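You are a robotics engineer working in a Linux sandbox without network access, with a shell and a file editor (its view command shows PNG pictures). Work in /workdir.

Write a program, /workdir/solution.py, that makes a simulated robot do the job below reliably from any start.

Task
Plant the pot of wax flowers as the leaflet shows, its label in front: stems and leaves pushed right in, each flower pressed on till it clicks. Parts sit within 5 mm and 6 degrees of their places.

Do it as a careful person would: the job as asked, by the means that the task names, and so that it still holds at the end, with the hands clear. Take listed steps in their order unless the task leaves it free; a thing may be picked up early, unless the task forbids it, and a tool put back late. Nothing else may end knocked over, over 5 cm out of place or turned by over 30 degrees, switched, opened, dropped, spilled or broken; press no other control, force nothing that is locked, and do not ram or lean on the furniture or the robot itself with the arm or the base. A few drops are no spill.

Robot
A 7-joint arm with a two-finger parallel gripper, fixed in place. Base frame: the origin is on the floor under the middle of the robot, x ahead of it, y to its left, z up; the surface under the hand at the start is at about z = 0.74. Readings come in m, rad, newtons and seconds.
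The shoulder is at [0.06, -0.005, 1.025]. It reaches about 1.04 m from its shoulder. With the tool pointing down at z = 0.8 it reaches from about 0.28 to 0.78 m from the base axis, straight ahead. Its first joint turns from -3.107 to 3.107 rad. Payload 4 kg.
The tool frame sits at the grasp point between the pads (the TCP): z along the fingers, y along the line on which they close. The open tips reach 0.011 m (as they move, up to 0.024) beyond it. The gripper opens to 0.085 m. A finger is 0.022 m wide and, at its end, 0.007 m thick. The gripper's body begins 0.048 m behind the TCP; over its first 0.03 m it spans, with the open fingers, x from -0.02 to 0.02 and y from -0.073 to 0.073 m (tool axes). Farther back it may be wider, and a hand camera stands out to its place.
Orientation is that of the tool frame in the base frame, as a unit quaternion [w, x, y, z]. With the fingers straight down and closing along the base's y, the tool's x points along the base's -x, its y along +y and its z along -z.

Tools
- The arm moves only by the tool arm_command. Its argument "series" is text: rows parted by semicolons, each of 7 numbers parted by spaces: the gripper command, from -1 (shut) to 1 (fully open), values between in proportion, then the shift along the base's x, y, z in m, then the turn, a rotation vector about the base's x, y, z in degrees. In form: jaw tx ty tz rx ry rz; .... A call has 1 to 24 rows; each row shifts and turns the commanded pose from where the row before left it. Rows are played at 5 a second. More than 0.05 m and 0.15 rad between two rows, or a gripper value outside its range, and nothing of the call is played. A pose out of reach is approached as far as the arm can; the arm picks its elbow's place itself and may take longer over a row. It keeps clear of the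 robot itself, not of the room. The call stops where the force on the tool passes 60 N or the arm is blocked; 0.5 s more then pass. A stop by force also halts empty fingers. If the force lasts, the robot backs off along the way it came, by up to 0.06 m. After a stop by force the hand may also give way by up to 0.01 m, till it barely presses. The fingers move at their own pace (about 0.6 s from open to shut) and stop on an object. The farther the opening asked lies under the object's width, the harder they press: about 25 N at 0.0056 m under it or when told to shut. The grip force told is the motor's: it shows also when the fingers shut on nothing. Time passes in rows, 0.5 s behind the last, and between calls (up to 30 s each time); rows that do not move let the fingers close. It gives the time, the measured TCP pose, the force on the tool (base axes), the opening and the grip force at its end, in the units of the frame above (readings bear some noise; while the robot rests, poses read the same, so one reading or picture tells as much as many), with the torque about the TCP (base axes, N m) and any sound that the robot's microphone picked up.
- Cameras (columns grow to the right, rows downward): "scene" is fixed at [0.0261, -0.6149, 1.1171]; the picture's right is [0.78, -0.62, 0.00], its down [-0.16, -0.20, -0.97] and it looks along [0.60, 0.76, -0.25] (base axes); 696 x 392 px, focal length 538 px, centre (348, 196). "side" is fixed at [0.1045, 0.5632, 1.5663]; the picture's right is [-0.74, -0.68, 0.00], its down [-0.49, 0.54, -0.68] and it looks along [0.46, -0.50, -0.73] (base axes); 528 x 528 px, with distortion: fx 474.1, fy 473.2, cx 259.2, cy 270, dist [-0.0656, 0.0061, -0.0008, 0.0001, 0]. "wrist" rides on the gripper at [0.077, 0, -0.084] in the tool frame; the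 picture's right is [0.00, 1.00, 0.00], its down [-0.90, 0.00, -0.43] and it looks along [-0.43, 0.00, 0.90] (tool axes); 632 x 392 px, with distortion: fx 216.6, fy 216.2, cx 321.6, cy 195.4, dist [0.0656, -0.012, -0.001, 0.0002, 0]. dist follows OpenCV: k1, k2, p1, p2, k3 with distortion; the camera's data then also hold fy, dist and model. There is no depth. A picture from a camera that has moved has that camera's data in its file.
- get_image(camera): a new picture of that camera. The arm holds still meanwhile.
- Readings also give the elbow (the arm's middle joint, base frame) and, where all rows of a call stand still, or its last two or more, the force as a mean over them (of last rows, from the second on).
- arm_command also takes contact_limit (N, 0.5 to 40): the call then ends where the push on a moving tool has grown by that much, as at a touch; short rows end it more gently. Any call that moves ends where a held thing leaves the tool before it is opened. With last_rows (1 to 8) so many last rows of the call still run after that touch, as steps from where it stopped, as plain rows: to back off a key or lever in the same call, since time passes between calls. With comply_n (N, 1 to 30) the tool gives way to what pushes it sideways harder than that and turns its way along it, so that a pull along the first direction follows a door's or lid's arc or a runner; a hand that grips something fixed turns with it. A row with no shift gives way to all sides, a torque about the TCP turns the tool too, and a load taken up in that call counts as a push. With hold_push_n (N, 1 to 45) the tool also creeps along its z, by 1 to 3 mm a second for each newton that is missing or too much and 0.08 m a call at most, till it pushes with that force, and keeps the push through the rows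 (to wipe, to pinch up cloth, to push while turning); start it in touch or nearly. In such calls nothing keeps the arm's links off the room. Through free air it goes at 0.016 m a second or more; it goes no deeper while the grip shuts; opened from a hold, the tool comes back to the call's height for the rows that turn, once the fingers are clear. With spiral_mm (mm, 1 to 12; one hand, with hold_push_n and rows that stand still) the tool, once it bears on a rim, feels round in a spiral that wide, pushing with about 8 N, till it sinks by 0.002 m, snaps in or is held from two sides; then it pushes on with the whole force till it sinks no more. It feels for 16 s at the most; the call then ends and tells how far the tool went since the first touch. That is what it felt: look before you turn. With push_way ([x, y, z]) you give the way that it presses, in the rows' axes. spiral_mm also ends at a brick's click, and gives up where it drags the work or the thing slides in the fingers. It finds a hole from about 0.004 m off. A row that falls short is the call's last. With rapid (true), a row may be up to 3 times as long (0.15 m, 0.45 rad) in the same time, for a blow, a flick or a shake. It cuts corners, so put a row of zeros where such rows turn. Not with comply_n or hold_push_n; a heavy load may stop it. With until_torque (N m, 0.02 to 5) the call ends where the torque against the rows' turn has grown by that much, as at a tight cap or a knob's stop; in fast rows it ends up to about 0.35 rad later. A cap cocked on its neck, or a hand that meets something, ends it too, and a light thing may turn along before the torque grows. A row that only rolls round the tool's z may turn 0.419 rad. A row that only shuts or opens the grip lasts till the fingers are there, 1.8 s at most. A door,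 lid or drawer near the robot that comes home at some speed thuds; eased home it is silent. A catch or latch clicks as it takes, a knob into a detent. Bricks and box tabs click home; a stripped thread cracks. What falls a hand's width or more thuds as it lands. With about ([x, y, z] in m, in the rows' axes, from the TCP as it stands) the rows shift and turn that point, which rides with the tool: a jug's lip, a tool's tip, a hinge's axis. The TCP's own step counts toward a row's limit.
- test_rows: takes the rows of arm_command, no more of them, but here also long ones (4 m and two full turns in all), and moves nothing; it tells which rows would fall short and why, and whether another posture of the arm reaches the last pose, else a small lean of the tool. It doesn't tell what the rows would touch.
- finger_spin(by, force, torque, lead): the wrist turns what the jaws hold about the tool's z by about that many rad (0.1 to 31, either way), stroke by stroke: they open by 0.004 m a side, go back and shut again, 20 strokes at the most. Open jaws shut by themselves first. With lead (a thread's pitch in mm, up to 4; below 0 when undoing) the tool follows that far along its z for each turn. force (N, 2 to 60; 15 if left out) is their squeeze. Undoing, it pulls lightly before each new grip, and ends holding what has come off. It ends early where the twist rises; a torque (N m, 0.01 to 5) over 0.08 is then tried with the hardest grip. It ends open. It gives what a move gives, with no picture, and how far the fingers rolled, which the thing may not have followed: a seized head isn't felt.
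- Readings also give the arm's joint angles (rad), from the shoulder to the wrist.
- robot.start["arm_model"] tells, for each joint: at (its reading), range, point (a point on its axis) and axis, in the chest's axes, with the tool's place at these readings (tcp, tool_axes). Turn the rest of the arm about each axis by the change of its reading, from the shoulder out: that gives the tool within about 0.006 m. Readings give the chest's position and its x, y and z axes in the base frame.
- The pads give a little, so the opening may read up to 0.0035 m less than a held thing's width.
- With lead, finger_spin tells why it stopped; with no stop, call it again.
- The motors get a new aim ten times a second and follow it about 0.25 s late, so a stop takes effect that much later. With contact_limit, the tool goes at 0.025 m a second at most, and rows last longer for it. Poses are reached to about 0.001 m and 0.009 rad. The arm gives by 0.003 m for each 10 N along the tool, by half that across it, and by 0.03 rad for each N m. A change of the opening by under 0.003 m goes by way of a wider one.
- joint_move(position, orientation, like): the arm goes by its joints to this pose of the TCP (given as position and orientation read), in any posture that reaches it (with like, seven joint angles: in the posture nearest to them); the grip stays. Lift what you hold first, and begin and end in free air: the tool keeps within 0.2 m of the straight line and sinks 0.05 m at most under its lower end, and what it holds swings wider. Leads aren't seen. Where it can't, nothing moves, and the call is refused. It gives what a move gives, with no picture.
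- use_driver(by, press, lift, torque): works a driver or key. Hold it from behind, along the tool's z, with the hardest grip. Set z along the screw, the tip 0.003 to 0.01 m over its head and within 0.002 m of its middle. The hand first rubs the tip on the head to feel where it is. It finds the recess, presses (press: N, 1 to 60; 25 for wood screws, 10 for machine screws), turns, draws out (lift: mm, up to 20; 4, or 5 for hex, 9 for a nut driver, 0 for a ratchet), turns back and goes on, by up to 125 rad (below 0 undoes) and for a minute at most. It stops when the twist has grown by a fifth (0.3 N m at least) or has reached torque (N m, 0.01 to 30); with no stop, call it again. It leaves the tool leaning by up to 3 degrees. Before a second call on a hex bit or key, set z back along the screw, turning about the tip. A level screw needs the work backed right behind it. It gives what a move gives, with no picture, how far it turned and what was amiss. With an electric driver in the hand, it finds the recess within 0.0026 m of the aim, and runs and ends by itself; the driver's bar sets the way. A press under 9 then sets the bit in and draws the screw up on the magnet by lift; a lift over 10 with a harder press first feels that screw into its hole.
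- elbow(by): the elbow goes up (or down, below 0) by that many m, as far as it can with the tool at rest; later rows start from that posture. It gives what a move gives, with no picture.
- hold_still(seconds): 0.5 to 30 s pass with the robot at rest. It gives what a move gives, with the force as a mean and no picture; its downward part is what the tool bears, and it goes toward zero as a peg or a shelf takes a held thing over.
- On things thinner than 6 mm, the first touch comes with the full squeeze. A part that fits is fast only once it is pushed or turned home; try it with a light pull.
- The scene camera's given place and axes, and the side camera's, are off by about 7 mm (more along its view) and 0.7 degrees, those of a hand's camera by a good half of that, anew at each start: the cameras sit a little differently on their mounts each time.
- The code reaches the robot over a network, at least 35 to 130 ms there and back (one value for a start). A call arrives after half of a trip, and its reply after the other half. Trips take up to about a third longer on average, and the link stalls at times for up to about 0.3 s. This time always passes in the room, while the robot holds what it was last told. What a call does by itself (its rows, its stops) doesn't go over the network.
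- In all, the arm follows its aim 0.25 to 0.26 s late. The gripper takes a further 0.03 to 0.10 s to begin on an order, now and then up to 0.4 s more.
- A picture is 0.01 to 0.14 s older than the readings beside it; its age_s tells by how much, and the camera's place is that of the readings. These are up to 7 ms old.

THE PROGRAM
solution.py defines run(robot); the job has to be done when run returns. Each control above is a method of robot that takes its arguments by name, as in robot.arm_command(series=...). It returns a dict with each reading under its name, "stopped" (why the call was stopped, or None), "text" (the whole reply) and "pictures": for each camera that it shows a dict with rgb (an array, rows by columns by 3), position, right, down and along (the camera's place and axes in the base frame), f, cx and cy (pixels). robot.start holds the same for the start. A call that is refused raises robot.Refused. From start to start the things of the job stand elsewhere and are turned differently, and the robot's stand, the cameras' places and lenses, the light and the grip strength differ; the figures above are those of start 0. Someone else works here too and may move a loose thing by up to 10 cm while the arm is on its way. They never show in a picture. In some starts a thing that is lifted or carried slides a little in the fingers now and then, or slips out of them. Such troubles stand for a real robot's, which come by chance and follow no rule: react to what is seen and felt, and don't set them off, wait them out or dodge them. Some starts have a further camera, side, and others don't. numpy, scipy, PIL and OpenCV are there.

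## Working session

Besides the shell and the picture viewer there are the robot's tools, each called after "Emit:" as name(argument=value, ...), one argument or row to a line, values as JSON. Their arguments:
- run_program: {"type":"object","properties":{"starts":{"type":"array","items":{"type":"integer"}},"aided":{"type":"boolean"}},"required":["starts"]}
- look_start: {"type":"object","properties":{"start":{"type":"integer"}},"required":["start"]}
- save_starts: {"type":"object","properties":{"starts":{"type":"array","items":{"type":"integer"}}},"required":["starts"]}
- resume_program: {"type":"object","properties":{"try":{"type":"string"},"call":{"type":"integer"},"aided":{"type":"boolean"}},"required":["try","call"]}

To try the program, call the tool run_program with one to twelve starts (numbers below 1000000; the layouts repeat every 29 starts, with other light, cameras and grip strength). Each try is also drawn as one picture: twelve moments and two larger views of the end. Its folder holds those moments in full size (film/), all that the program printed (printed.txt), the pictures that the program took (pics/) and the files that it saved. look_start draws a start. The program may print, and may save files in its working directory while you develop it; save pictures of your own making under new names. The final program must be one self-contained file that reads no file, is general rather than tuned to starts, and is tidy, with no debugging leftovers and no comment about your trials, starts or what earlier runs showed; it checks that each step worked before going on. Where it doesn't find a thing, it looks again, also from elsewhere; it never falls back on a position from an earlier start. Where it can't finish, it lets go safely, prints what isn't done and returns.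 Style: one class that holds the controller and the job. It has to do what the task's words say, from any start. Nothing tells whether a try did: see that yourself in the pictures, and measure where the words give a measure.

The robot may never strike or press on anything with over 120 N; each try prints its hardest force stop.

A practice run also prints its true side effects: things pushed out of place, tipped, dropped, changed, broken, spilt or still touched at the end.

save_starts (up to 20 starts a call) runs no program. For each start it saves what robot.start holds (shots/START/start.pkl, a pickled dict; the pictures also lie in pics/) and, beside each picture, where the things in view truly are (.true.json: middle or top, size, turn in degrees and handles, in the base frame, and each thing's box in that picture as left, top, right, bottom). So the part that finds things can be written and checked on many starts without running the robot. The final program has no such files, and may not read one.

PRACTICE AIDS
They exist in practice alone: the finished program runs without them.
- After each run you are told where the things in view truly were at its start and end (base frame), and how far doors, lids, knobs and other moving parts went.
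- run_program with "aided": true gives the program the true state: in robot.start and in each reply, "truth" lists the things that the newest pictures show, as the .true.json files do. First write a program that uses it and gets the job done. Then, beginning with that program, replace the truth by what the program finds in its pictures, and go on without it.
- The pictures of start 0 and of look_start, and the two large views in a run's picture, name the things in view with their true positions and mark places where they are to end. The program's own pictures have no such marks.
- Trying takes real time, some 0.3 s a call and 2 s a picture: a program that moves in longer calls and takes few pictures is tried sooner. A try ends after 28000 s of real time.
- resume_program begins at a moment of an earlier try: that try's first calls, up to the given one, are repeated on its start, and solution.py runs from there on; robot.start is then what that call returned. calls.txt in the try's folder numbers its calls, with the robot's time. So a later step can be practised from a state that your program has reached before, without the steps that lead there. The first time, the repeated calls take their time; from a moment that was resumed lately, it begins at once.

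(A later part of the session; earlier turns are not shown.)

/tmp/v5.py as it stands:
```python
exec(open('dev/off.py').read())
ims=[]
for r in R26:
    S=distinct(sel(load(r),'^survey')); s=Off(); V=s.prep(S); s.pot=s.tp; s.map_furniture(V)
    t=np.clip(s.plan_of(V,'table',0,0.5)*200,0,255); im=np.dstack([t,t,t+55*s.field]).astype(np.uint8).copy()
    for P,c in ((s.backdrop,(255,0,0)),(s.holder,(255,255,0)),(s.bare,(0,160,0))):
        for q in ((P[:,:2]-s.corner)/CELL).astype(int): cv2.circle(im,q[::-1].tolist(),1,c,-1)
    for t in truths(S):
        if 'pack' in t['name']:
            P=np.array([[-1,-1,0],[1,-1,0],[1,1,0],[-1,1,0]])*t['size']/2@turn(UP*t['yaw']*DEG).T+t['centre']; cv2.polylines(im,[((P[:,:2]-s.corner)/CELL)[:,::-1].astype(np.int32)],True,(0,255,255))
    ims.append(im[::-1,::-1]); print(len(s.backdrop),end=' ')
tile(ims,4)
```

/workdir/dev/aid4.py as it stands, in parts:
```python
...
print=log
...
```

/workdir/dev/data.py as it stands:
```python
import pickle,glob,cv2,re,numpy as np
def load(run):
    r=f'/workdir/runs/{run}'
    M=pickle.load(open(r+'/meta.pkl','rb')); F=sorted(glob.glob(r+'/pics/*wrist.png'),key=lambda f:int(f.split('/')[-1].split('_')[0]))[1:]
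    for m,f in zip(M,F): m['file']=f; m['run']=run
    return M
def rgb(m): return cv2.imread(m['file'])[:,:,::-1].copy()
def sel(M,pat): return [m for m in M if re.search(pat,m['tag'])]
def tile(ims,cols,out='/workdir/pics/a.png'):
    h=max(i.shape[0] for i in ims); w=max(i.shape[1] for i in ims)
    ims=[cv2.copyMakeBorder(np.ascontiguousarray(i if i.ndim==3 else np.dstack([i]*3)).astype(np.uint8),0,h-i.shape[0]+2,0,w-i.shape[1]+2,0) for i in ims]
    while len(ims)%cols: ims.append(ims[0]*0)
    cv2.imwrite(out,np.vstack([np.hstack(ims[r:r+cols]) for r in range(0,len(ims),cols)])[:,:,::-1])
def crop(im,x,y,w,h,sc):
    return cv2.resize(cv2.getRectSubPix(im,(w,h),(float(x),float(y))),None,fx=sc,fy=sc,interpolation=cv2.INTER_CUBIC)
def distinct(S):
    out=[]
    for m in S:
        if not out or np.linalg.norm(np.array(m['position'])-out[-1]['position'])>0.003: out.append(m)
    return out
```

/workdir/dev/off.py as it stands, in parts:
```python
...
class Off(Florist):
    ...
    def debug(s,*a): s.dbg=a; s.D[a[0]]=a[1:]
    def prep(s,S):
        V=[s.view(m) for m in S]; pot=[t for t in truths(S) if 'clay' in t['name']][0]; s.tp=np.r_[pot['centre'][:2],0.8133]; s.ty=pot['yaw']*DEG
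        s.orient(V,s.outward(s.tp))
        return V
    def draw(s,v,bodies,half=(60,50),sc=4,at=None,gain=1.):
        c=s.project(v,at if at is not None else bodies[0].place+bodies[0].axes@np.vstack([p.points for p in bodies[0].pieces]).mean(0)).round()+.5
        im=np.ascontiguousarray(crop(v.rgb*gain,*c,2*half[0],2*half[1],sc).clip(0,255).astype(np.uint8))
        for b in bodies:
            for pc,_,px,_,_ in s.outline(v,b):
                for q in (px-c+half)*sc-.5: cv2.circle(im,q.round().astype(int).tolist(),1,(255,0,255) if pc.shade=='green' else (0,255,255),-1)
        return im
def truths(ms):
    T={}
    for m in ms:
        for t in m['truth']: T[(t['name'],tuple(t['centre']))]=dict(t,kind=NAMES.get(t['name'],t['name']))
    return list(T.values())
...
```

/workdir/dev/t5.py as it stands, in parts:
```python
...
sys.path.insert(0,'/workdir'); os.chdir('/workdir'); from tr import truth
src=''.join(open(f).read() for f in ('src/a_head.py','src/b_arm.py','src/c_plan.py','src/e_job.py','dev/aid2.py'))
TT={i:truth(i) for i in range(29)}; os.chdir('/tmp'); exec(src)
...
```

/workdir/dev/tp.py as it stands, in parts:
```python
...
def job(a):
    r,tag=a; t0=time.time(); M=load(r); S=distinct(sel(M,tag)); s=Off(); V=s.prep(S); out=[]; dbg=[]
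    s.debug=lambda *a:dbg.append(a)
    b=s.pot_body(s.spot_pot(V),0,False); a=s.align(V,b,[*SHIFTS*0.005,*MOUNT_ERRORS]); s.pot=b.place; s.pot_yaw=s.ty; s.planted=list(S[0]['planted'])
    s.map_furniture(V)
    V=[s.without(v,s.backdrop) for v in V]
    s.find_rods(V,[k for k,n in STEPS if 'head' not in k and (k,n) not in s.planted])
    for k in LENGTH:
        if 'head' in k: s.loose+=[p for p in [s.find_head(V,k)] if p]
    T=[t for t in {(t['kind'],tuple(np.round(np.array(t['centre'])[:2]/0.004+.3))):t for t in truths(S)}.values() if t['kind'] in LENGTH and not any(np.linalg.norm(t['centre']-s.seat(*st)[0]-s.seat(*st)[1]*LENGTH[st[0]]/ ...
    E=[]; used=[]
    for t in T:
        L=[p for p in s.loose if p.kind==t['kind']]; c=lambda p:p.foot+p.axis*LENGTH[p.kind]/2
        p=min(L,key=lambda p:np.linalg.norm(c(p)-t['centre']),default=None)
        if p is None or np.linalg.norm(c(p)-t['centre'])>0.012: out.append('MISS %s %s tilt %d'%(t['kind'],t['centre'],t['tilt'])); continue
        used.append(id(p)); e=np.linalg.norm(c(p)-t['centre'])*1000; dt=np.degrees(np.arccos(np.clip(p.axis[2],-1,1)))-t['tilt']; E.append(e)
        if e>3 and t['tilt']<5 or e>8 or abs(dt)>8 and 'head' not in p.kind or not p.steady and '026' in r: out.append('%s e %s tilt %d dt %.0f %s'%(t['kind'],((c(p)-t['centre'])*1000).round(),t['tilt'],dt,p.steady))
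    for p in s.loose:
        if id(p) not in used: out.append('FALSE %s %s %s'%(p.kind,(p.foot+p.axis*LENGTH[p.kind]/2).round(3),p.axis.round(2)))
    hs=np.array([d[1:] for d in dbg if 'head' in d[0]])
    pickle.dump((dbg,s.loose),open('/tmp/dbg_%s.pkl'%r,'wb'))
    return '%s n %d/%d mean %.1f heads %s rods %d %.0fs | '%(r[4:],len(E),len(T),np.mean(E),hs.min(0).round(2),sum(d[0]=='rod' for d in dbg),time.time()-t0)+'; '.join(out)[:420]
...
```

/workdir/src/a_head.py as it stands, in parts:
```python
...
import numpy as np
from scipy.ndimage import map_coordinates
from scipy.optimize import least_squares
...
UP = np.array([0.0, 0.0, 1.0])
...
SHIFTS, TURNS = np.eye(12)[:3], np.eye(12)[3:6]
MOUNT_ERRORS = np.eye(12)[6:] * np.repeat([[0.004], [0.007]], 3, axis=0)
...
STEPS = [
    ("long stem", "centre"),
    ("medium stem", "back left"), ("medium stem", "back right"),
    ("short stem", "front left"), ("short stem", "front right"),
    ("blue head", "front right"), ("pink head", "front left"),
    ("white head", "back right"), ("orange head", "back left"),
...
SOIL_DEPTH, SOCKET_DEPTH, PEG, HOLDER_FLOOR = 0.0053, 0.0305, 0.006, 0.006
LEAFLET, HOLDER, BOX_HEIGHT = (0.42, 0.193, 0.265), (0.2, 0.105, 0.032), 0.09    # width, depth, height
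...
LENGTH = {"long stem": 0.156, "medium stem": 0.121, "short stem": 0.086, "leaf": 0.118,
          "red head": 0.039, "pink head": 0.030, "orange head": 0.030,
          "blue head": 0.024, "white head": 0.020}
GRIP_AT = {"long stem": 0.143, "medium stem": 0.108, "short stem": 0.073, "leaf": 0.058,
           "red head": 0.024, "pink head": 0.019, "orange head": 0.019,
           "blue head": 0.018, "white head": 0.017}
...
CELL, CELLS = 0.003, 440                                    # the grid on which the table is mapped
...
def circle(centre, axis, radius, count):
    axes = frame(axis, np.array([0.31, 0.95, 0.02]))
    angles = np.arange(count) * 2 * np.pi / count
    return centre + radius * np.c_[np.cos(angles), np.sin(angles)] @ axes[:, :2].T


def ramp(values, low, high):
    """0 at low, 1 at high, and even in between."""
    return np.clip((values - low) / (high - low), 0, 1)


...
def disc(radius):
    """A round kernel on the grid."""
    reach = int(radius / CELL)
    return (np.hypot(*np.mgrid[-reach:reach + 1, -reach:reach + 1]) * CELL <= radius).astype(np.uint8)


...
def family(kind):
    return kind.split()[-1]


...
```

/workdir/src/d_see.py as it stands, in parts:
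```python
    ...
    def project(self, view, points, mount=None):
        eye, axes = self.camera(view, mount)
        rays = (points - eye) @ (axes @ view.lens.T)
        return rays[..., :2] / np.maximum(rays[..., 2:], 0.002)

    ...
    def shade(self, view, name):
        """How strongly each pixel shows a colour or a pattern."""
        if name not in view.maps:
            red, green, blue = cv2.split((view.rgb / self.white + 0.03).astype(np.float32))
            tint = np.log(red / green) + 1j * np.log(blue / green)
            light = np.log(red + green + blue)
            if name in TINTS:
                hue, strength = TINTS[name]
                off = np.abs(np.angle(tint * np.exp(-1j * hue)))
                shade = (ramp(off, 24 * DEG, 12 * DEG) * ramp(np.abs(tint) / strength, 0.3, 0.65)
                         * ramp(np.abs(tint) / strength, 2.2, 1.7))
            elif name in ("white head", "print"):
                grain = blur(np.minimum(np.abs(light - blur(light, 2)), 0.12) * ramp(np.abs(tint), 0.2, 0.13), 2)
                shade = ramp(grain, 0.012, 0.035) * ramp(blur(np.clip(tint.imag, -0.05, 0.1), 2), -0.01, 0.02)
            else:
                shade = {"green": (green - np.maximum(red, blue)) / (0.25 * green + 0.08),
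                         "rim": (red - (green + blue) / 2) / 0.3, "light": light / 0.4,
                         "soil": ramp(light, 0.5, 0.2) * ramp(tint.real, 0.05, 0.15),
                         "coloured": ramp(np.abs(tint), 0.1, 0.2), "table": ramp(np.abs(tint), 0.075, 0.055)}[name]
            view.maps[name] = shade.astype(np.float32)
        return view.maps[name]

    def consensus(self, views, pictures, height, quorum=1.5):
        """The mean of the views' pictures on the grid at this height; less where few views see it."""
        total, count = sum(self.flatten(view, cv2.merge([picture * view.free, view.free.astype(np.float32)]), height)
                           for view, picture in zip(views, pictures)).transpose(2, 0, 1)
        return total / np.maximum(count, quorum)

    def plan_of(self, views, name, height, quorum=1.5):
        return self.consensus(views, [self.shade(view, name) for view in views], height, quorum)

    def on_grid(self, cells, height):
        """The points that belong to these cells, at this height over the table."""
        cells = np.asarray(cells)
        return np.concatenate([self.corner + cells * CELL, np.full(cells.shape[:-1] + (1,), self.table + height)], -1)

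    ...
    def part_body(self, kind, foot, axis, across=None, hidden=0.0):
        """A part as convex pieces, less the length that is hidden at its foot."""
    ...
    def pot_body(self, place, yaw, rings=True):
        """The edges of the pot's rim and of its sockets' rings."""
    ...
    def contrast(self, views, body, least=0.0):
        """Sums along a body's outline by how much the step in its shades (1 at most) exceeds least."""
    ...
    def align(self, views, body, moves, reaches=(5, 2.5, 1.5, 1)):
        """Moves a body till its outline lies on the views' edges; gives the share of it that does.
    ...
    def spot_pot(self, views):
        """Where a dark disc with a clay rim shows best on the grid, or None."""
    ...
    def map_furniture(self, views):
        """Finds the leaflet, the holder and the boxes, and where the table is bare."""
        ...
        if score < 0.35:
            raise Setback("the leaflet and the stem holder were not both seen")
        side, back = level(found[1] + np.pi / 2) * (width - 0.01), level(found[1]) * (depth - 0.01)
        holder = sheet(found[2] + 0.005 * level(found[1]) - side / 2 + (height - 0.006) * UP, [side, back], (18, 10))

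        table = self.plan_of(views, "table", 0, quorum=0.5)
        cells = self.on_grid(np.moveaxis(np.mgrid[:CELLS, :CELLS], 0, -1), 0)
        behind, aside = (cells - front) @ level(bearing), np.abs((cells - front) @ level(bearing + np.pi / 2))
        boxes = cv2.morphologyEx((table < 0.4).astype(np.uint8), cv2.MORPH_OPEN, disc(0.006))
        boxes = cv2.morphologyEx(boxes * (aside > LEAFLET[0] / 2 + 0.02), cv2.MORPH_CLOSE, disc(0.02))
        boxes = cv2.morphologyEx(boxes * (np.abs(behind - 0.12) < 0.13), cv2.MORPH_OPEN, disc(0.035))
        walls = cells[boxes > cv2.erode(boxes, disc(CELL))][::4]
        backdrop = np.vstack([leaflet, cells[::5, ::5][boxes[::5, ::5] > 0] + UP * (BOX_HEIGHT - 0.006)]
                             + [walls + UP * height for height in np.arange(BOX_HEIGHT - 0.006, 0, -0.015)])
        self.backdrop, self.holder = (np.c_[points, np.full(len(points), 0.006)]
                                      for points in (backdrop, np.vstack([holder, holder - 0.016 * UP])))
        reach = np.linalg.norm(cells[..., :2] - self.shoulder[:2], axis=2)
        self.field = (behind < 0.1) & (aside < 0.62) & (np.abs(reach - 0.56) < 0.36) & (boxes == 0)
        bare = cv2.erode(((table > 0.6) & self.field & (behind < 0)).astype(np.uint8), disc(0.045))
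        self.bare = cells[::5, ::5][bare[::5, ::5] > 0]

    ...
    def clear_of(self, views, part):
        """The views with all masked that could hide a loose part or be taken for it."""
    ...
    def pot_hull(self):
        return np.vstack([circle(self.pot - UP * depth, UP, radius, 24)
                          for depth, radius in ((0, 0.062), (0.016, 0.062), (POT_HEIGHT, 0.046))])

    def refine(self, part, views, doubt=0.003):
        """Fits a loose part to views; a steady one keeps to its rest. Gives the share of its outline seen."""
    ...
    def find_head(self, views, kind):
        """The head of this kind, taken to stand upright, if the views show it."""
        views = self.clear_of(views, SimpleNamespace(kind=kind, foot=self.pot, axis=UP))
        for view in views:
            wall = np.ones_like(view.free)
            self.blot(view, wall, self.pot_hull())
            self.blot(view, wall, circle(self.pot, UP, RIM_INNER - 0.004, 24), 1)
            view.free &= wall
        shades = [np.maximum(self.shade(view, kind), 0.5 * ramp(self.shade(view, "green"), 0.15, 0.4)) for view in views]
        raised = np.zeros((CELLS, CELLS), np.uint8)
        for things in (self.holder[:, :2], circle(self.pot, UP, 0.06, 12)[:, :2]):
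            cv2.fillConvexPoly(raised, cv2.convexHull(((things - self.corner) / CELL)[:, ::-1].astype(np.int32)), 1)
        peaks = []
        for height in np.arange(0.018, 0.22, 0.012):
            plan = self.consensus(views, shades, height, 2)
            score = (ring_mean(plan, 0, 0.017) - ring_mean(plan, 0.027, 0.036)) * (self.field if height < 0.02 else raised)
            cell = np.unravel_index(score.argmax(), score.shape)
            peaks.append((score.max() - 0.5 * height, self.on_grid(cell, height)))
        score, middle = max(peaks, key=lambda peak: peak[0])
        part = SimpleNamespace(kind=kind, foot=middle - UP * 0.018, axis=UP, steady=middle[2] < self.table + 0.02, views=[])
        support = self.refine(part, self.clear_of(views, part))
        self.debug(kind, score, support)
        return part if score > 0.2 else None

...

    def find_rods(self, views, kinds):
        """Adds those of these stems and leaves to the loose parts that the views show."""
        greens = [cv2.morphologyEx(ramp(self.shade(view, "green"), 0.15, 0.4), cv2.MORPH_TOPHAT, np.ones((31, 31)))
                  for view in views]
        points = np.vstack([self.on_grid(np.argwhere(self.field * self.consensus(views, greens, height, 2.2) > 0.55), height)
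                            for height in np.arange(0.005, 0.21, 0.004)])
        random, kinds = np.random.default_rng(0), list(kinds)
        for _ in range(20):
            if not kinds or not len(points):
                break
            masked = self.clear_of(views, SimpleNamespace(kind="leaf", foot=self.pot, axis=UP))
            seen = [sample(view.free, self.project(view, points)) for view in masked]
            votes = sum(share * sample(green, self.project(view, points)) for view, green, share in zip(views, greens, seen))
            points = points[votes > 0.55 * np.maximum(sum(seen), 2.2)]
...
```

View /workdir/pics/a.png

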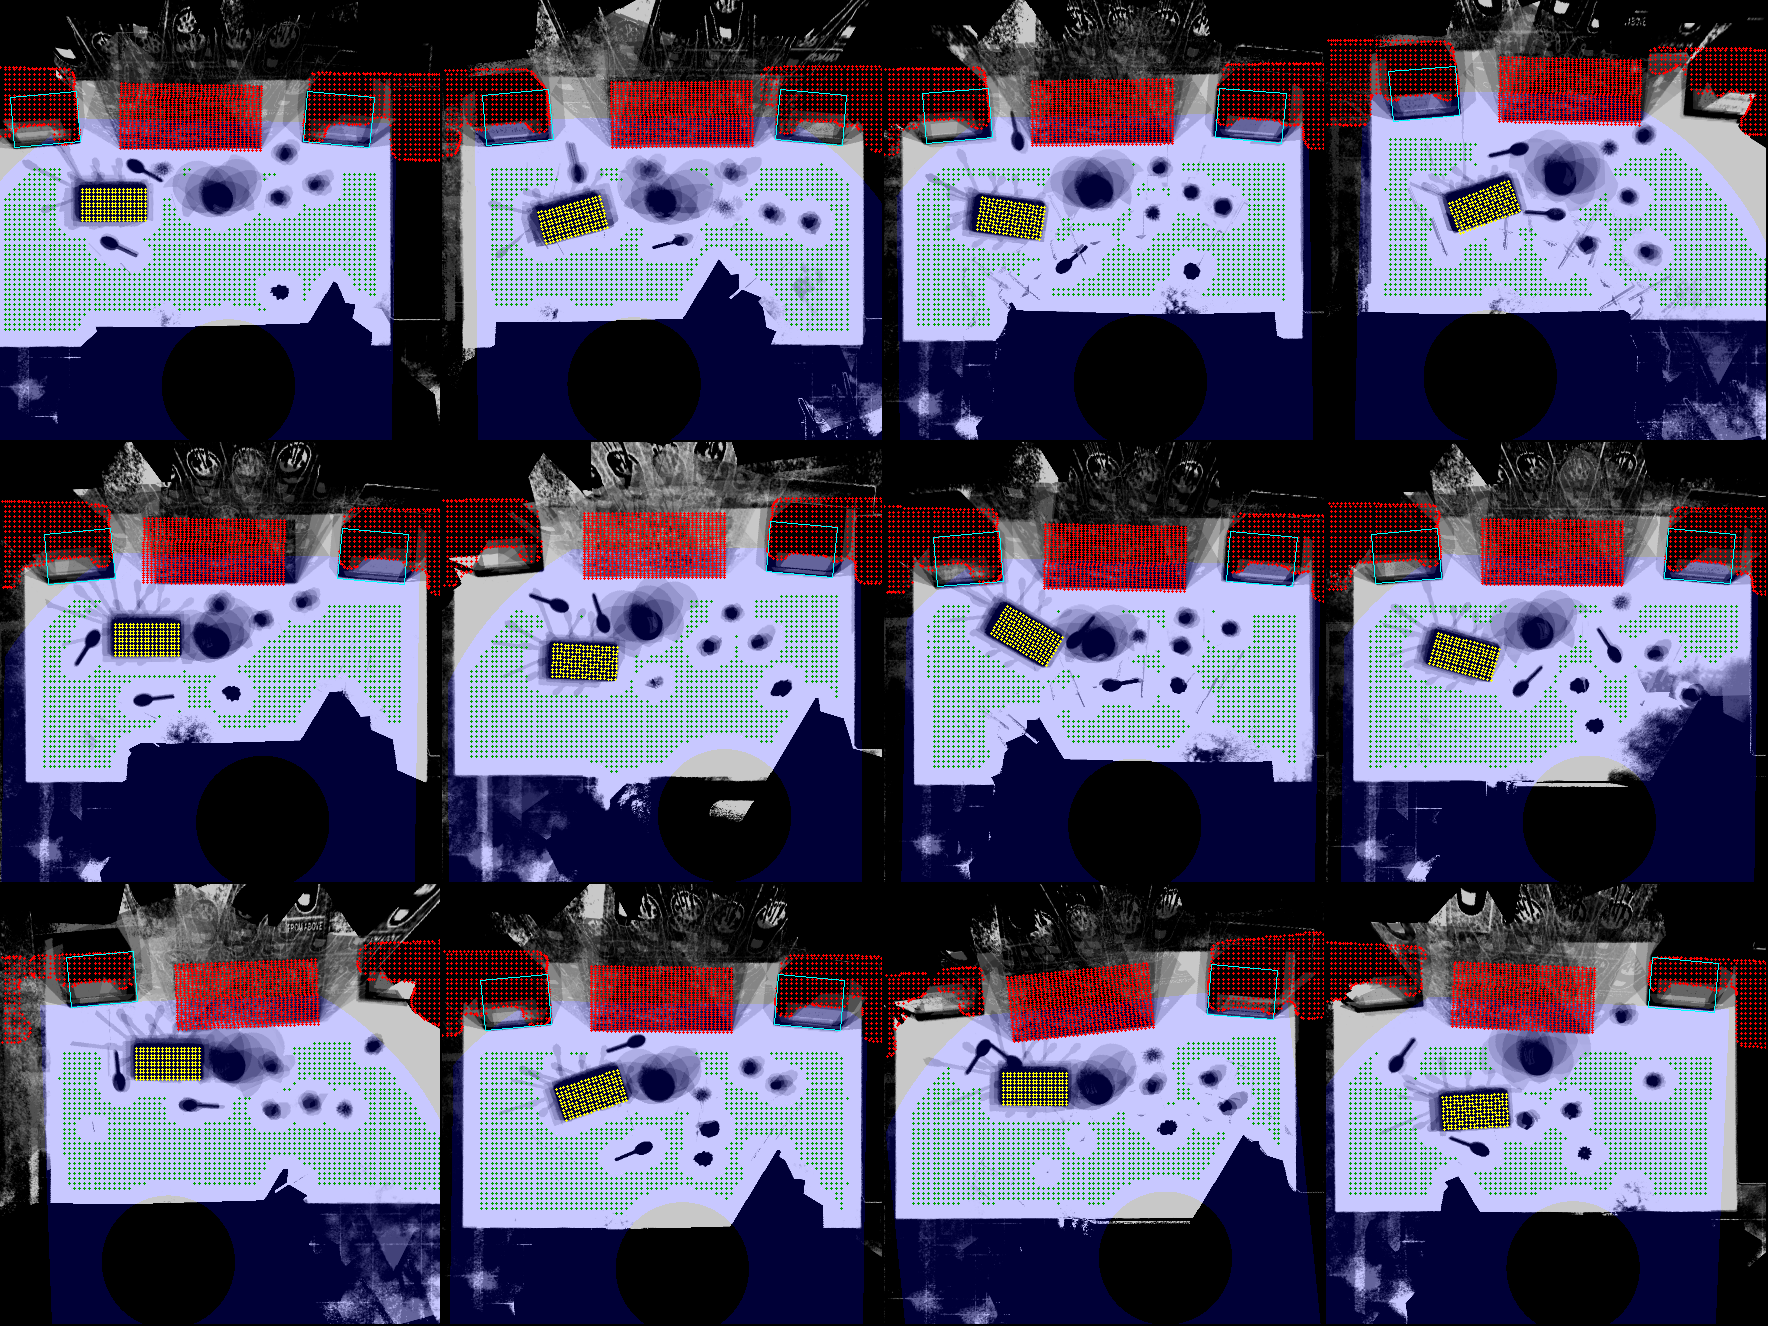

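```bash
cd /workdir && cat > /tmp/v6.py <<'E'
exec(open('dev/off.py').read())
d,L=pickle.load(open('/tmp/dbg_%s.pkl'%sys.argv[1],'rb'))
for a in d:
    if a[0]=='rod': print(a[1].round(3).tolist(),sorted(a[2],key=lambda t:-t[1])[:2])
E
python3 /tmp/v6.py 026_start9 | sed 's/np.float64//g' | cut -c1-150 | head -12
cat > /tmp/v3.py <<'E'
exec(open('dev/off.py').read())
ims=[]
for r in sys.argv[1:]:
    S=distinct(sel(load(r),'^survey' if '026' in r else 'resurvey')); s=Off(); V=s.prep(S)
    b=s.pot_body(s.spot_pot(V),0,False); a=s.align(V,b,[*SHIFTS*0.005,*MOUNT_ERRORS]); s.pot=b.place; s.pot_yaw=s.ty
    s.map_furniture(V); c=s.holder[:,:3].mean(0)+UP*0.05
    T=[t for t in truths(S) if t['kind'].endswith('stem')]
    for v in V:
        p=s.project(v,c)
        if 30<p[0]<600 and 30<p[1]<330 and len(ims)<16:
            ims.append(s.draw(v,[s.part_body(t['kind'],t['centre']-UP*LENGTH[t['kind']]/2,UP,hidden=.026) for t in T[:2]],(75,50),3,at=c))
            ims.append(crop(ramp(s.shade(v,'green'),0.15,0.4)*255*v.free+40*(1-v.free.astype(np.float32)),*(p.round()+.5),150,100,3).clip(0,255))
tile(ims,4)
E
python3 -W ignore /tmp/v3.py 026_start9
```

```text
[[0.836, 0.095, 0.757], [0.828, 0.281, 0.757]] [('long stem', 9, np.float32(0.6)), ('short stem', -2, np.float32(0.52))]
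[[0.843, 0.095, 0.749], [0.827, 0.29, 0.749]] [('short stem', -15, np.float32(0.53)), ('medium stem', -19, np.float32(0.58))]
[[0.849, 0.092, 0.745], [0.798, 0.15, 0.904]] [('medium stem', -7, np.float32(0.53)), ('short stem', -9, np.float32(0.4))]
[[0.802, 0.258, 0.823], [0.866, 0.307, 0.745]] [('short stem', -37, np.float32(0.11)), ('short stem', -38, np.float32(0.1))]
[[0.527, -0.134, 0.83], [0.544, -0.219, 0.747]] [('leaf', -14, np.float32(0.37)), ('short stem', -30, np.float32(0.24))]
[[0.745, -0.109, 0.745], [0.721, 0.006, 0.745]] [('leaf', 261, np.float32(0.94)), ('medium stem', 110, np.float32(0.64))]
[[0.825, 0.287, 0.765], [0.831, 0.113, 0.765]] [('long stem', 9, np.float32(0.6)), ('medium stem', 1, np.float32(0.58))]
[[0.857, 0.09, 0.75], [0.808, 0.144, 0.849]] [('short stem', -35, np.float32(0.34)), ('long stem', -48, np.float32(0.38))]
[[0.852, 0.095, 0.75], [0.832, 0.251, 0.743]] [('medium stem', 7, np.float32(0.59)), ('short stem', -16, np.float32(0.51))]
[[0.534, -0.211, 0.758], [0.55, -0.103, 0.753]] [('leaf', 207, np.float32(0.91)), ('medium stem', 78, np.float32(0.61))]
[[0.579, 0.104, 0.793], [0.583, 0.108, 0.901]] [('long stem', 114, np.float32(0.77)), ('medium stem', 109, np.float32(0.71))]
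[[0.823, 0.101, 0.821], [0.884, 0.093, 0.744]] [('short stem', -47, np.float32(0.12)), ('short stem', -55, np.float32(0.1))]
```

View /workdir/pics/a.png

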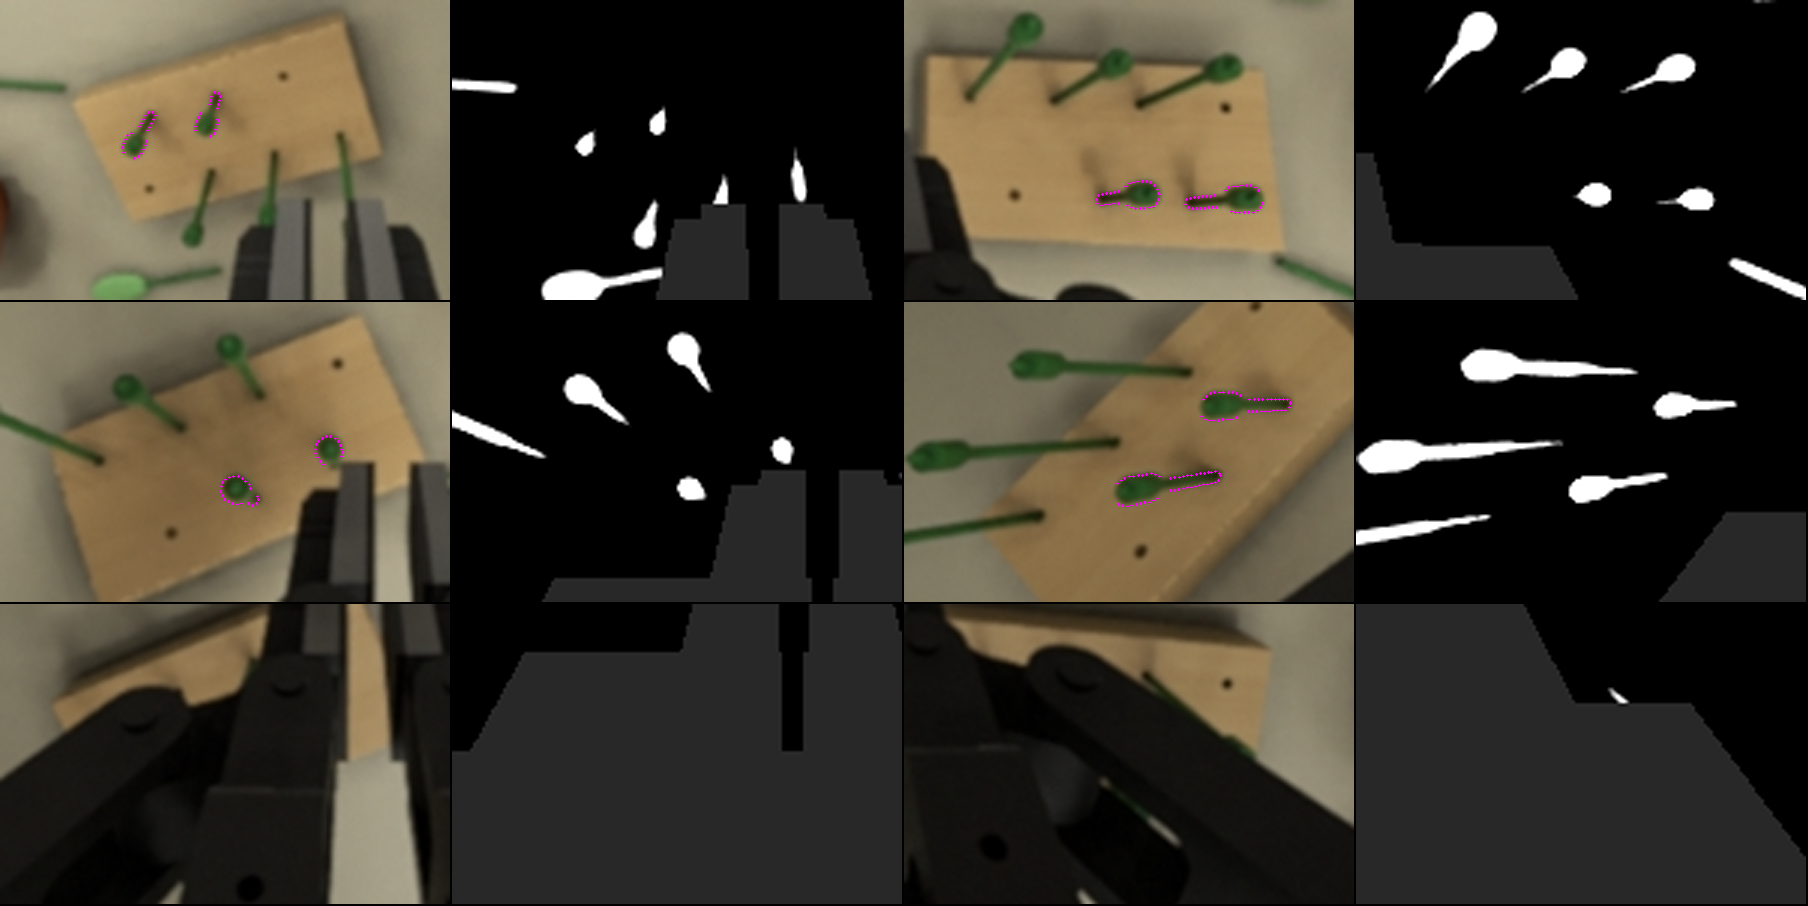

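```bash
cd /workdir && python3 - <<'E'
p='src/d_see.py'; s=open(p).read()
s=s.replace('''        boxes = cv2.morphologyEx((table < 0.4).astype(np.uint8), cv2.MORPH_OPEN, disc(0.006))
        boxes = cv2.morphologyEx(boxes * (aside > LEAFLET[0] / 2 + 0.02), cv2.MORPH_CLOSE, disc(0.02))
        boxes = cv2.morphologyEx(boxes * (np.abs(behind - 0.12) < 0.13), cv2.MORPH_OPEN, disc(0.035))
''','''        boxes = (table < 0.45) & (aside > LEAFLET[0] / 2 + 0.02) & (np.abs(behind - 0.11) < 0.14)
        boxes = binary_fill_holes(cv2.morphologyEx(boxes.astype(np.uint8), cv2.MORPH_CLOSE, disc(0.01)))
        boxes = cv2.morphologyEx(boxes.astype(np.uint8), cv2.MORPH_OPEN, disc(0.028))
''')
s=s.replace('''        self.field = (behind < 0.1) & (aside < 0.62) & (np.abs(reach - 0.56) < 0.36) & (boxes == 0)
''','''        self.field = (behind < 0.1) & (np.abs(reach - 0.56) < 0.36) & (cv2.dilate(boxes, disc(0.009)) == 0)
''')
a=s.index('    def find_rods'); 
s=s[:a]+'''    def footprint(self, points):
        """The cells of the grid that lie under a convex body."""
        corners = ((points[:, :2] - self.corner) / CELL)[:, ::-1].astype(np.int32)
        return cv2.fillConvexPoly(np.zeros((CELLS, CELLS), np.uint8), cv2.convexHull(corners), 1)

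    def find_standing(self, views, kind):
        """A further stem of this kind that stands in the holder, found by its collar; or None."""
        collars = self.plan_of(views, "sprig", HOLDER_FLOOR + GRIP_AT[kind], 2) * self.footprint(self.holder)
        collars = cv2.filter2D(collars, -1, disc(0.005) / disc(0.005).sum())
        for other in self.loose:
            if other.axis[2] > 0.95 and family(other.kind) == "stem":
                collars[self.footprint(circle(other.foot, UP, 0.02, 12)) > 0] = 0
        foot = self.on_grid(np.unravel_index(collars.argmax(), collars.shape), HOLDER_FLOOR)
        part = SimpleNamespace(kind=kind, foot=foot, axis=UP, steady=True, views=[])
        views = self.clear_of(views, part)
        support = self.refine(part, views)
        gains = {other: self.contrast(views, self.part_body(other, part.foot, part.axis, hidden=0.026), 0.3)
                 for other in LENGTH if family(other) == "stem"}
        self.debug("standing", kind, collars.max(), support, gains)
        return part if collars.max() > 0.6 and support > 0.5 and max(gains, key=gains.get) == kind else None

'''+s[a:]
s=s.replace('''        greens = [cv2.morphologyEx(ramp(self.shade(view, "green"), 0.15, 0.4), cv2.MORPH_TOPHAT, np.ones((31, 31)))
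                  for view in views]
        points = np.vstack([self.on_grid(np.argwhere(self.field * self.consensus(views, greens, height, 2.2) > 0.55), height)
''','''        greens = [self.shade(view, "sprig") for view in views]
        points = np.vstack([self.on_grid(np.argwhere(self.field * self.plan_of(views, "sprig", height, 2.2) > 0.55), height)
''')
s=s.replace('''            else:
                shade = {"green"''','''            elif name == "sprig":
                shade = cv2.morphologyEx(ramp(self.shade(view, "green"), 0.1, 0.35), cv2.MORPH_TOPHAT, np.ones((35, 35)))
            else:
                shade = {"green"''')
s=s.replace('''        raised = np.zeros((CELLS, CELLS), np.uint8)
        for things in (self.holder[:, :2], circle(self.pot, UP, 0.06, 12)[:, :2]):
            cv2.fillConvexPoly(raised, cv2.convexHull(((things - self.corner) / CELL)[:, ::-1].astype(np.int32)), 1)
''','''        raised = self.footprint(self.holder) | self.footprint(self.pot_hull())
''')
s=s.replace('0.5 * ramp(self.shade(view, "green"), 0.15, 0.4))','0.5 * self.shade(view, "sprig"))')
open(p,'w').write(s)
p='src/a_head.py'; s=open(p).read()
s=s.replace("import map_coordinates","import binary_fill_holes, map_coordinates")
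open(p,'w').write(s)
p='dev/tp.py'; s=open(p).read()
s=s.replace("""    s.find_rods(V,[k for k,n in STEPS if 'head' not in k and (k,n) not in s.planted])
""","""    K=[k for k,n in STEPS if 'head' not in k and (k,n) not in s.planted]
    for k in list(K):
        p=s.find_standing(V,k) if 'stem' in k else None
        if p: s.loose.append(p); K.remove(k)
    s.find_rods(V,K)
""").replace("e>3 and t['tilt']<5","e>5 and t['tilt']<5")
open(p,'w').write(s)
E
python3 -W ignore /tmp/v5.py; OMP_NUM_THREADS=1 python3 -W ignore dev/tp.py a
```

```text
2642 2628 2548 2762 2692 2546 2564 2573 2595 2549 2479 2445 start3 n 12/12 mean 1.2 heads [0.49 0.61] rods 3 7s | 
start4 n 11/12 mean 1.4 heads [0.85 0.51] rods 7 7s | MISS leaf [0.481, -0.1, 0.745] tilt 90
start5 n 11/12 mean 1.7 heads [0.49 0.49] rods 5 7s | MISS leaf [0.432, 0.21, 0.745] tilt 90; white head e [ 4. -4.  0.] tilt 0 dt 0 True
start9 n 12/12 mean 1.4 heads [0.89 0.5 ] rods 4 7s | 
start12 n 11/12 mean 1.0 heads [0.44 0.2 ] rods 2 6s | MISS white head [0.434, -0.225, 0.75] tilt 0; FALSE white head [ 0.811 -0.106  0.75 ] [0. 0. 1.]
start13 n 12/12 mean 2.8 heads [0.48 0.54] rods 2 6s | white head e [6. 5. 0.] tilt 0 dt 0 True
start15 n 10/12 mean 1.8 heads [0.73 0.45] rods 6 6s | MISS leaf [0.64, 0.154, 0.745] tilt 90; MISS leaf [0.485, 0.043, 0.745] tilt 90
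start16 n 12/12 mean 1.6 heads [0.47 0.52] rods 12 7s | 
start18 n 11/12 mean 2.3 heads [0.82 0.5 ] rods 2 6s | MISS leaf [0.528, -0.097, 0.745] tilt 90; FALSE leaf [ 0.526 -0.083  0.756] [0.   0.97 0.26]
start19 n 11/12 mean 1.6 heads [0.47 0.42] rods 1 6s | MISS leaf [0.408, 0.148, 0.745] tilt 90; white head e [ 3. -4.  0.] tilt 0 dt 0 True
start22 n 12/12 mean 1.5 heads [0.46 0.46] rods 3 6s | white head e [ 1. -6.  0.] tilt 0 dt 0 True
start28 n 11/12 mean 2.0 heads [0.45 0.25] rods 2 6s | MISS leaf [0.43, 0.309, 0.745] tilt 90; white head e [-1. -5.  0.] tilt 0 dt 0 True; FALSE leaf [0.423 0.287 0.756] [-0.29 -0.93  0.23]
```

```bash
cd /workdir && grep -hE "MOVED|SLID" runs/02[345]*/log.txt runs/01[6-9]*/log.txt | cut -c1-130 | head -24; cat > /tmp/v7.py <<'E'
exec(open('dev/off.py').read())
M=load(sys.argv[1]); ims=[]
for k in sys.argv[3:]:
    S=sel(M,sys.argv[2]+' '+k)
    for m in S[-1:]:
        im=rgb(m)[40:330,170:470].copy(); cv2.putText(im,m['tag'],(2,12),0,.45,(255,0,255)); ims.append(cv2.resize(im,None,fx=1.5,fy=1.5,interpolation=cv2.INTER_CUBIC))
tile(ims,4)
E
python3 /tmp/v7.py 024_start44 hold long short blue pink white orange red leaf
```

```text
  !! POT MOVED cal [0.004 0.    0.   ] -2.5270014889972288
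  !! MOVED orange head 464.2 [ 0.005 -0.002  0.   ] [0. 0. 1.] [0. 0. 1.]
   !! SLID gripped 537.6 [-5.  -0.1  0.1] dtilt -1.0 w 0.0059 
   !! SLID lifted 539.4 [-4.8  0.3  0.3] dtilt -1.0 w 0.0059 
  !! MOVED leaf 564.9 [-0.0039 -0.0021  0.    ] [-0.9272 -0.3746  0.    ] [-0.9263 -0.3769 -0.    ]
  !! MOVED leaf 677.2 [0.0195 0.0124 0.    ] [-0.7431 -0.6691  0.    ] [-0.7343 -0.6789 -0.    ]
  !! POT MOVED cal [0.0085 0.0048 0.    ] -2.0
  !! MOVED leaf 79.6 [-0.0002  0.0071  0.    ] [-0.8988  0.4384  0.    ] [-0.766   0.6428  0.    ]
   !! SLID hold 488.5 [-0.7 -0.4 -0.3] dtilt -3.4 w 0.0059 
   !! SLID hold 495.2 [-1.2  0.1 -0.7] dtilt -3.9 w 0.0059 
   !! SLID hold 496.0 [-0.2  0.2 -0.9] dtilt -4.3 w 0.0059 
   !! SLID inside 501.8 [-0.7 -0.4 -0.2] dtilt -3.1 w 0.0059 
  !! POT MOVED cal [0.005 0.    0.   ] -0.71347957462865
  !! POT MOVED cal [0.005 0.002 0.   ] -0.557233050070252
   !! SLID hold 401.3 [-0.4 -0.  -0.2] dtilt 3.6 w 0.0417 
   !! SLID hold 411.3 [-0.1 -0.4  0.5] dtilt 4.5 w 0.0417 
   !! SLID hold 420.2 [ 0.4  0.1 -0.4] dtilt 3.9 w 0.0417 
   !! SLID hold 427.3 [-0.2 -0.1 -0.4] dtilt 7.1 w 0.0409 
   !! SLID hold 435.0 [-0.2 -0.6 -0.8] dtilt 6.9 w 0.0409 
  !! MOVED orange head 460.7 [ 0.003 -0.001  0.   ] [0. 0. 1.] [0. 0. 1.]
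  !! MOVED leaf 567.4 [-0.003 -0.003  0.   ] [-0.809   0.5878  0.    ] [-0.809   0.5878  0.    ]
   !! SLID gripped 568.7 [-1.4  0.5  3. ] dtilt -2.1 w 0.0056 
   !! SLID lifted 570.3 [-1.3  0.5  3.9] dtilt -1.9 w 0.0056 
   !! SLID hold 697.5 [-0.8 -0.6 -0.7] dtilt 128.8 w 0.0058 
```

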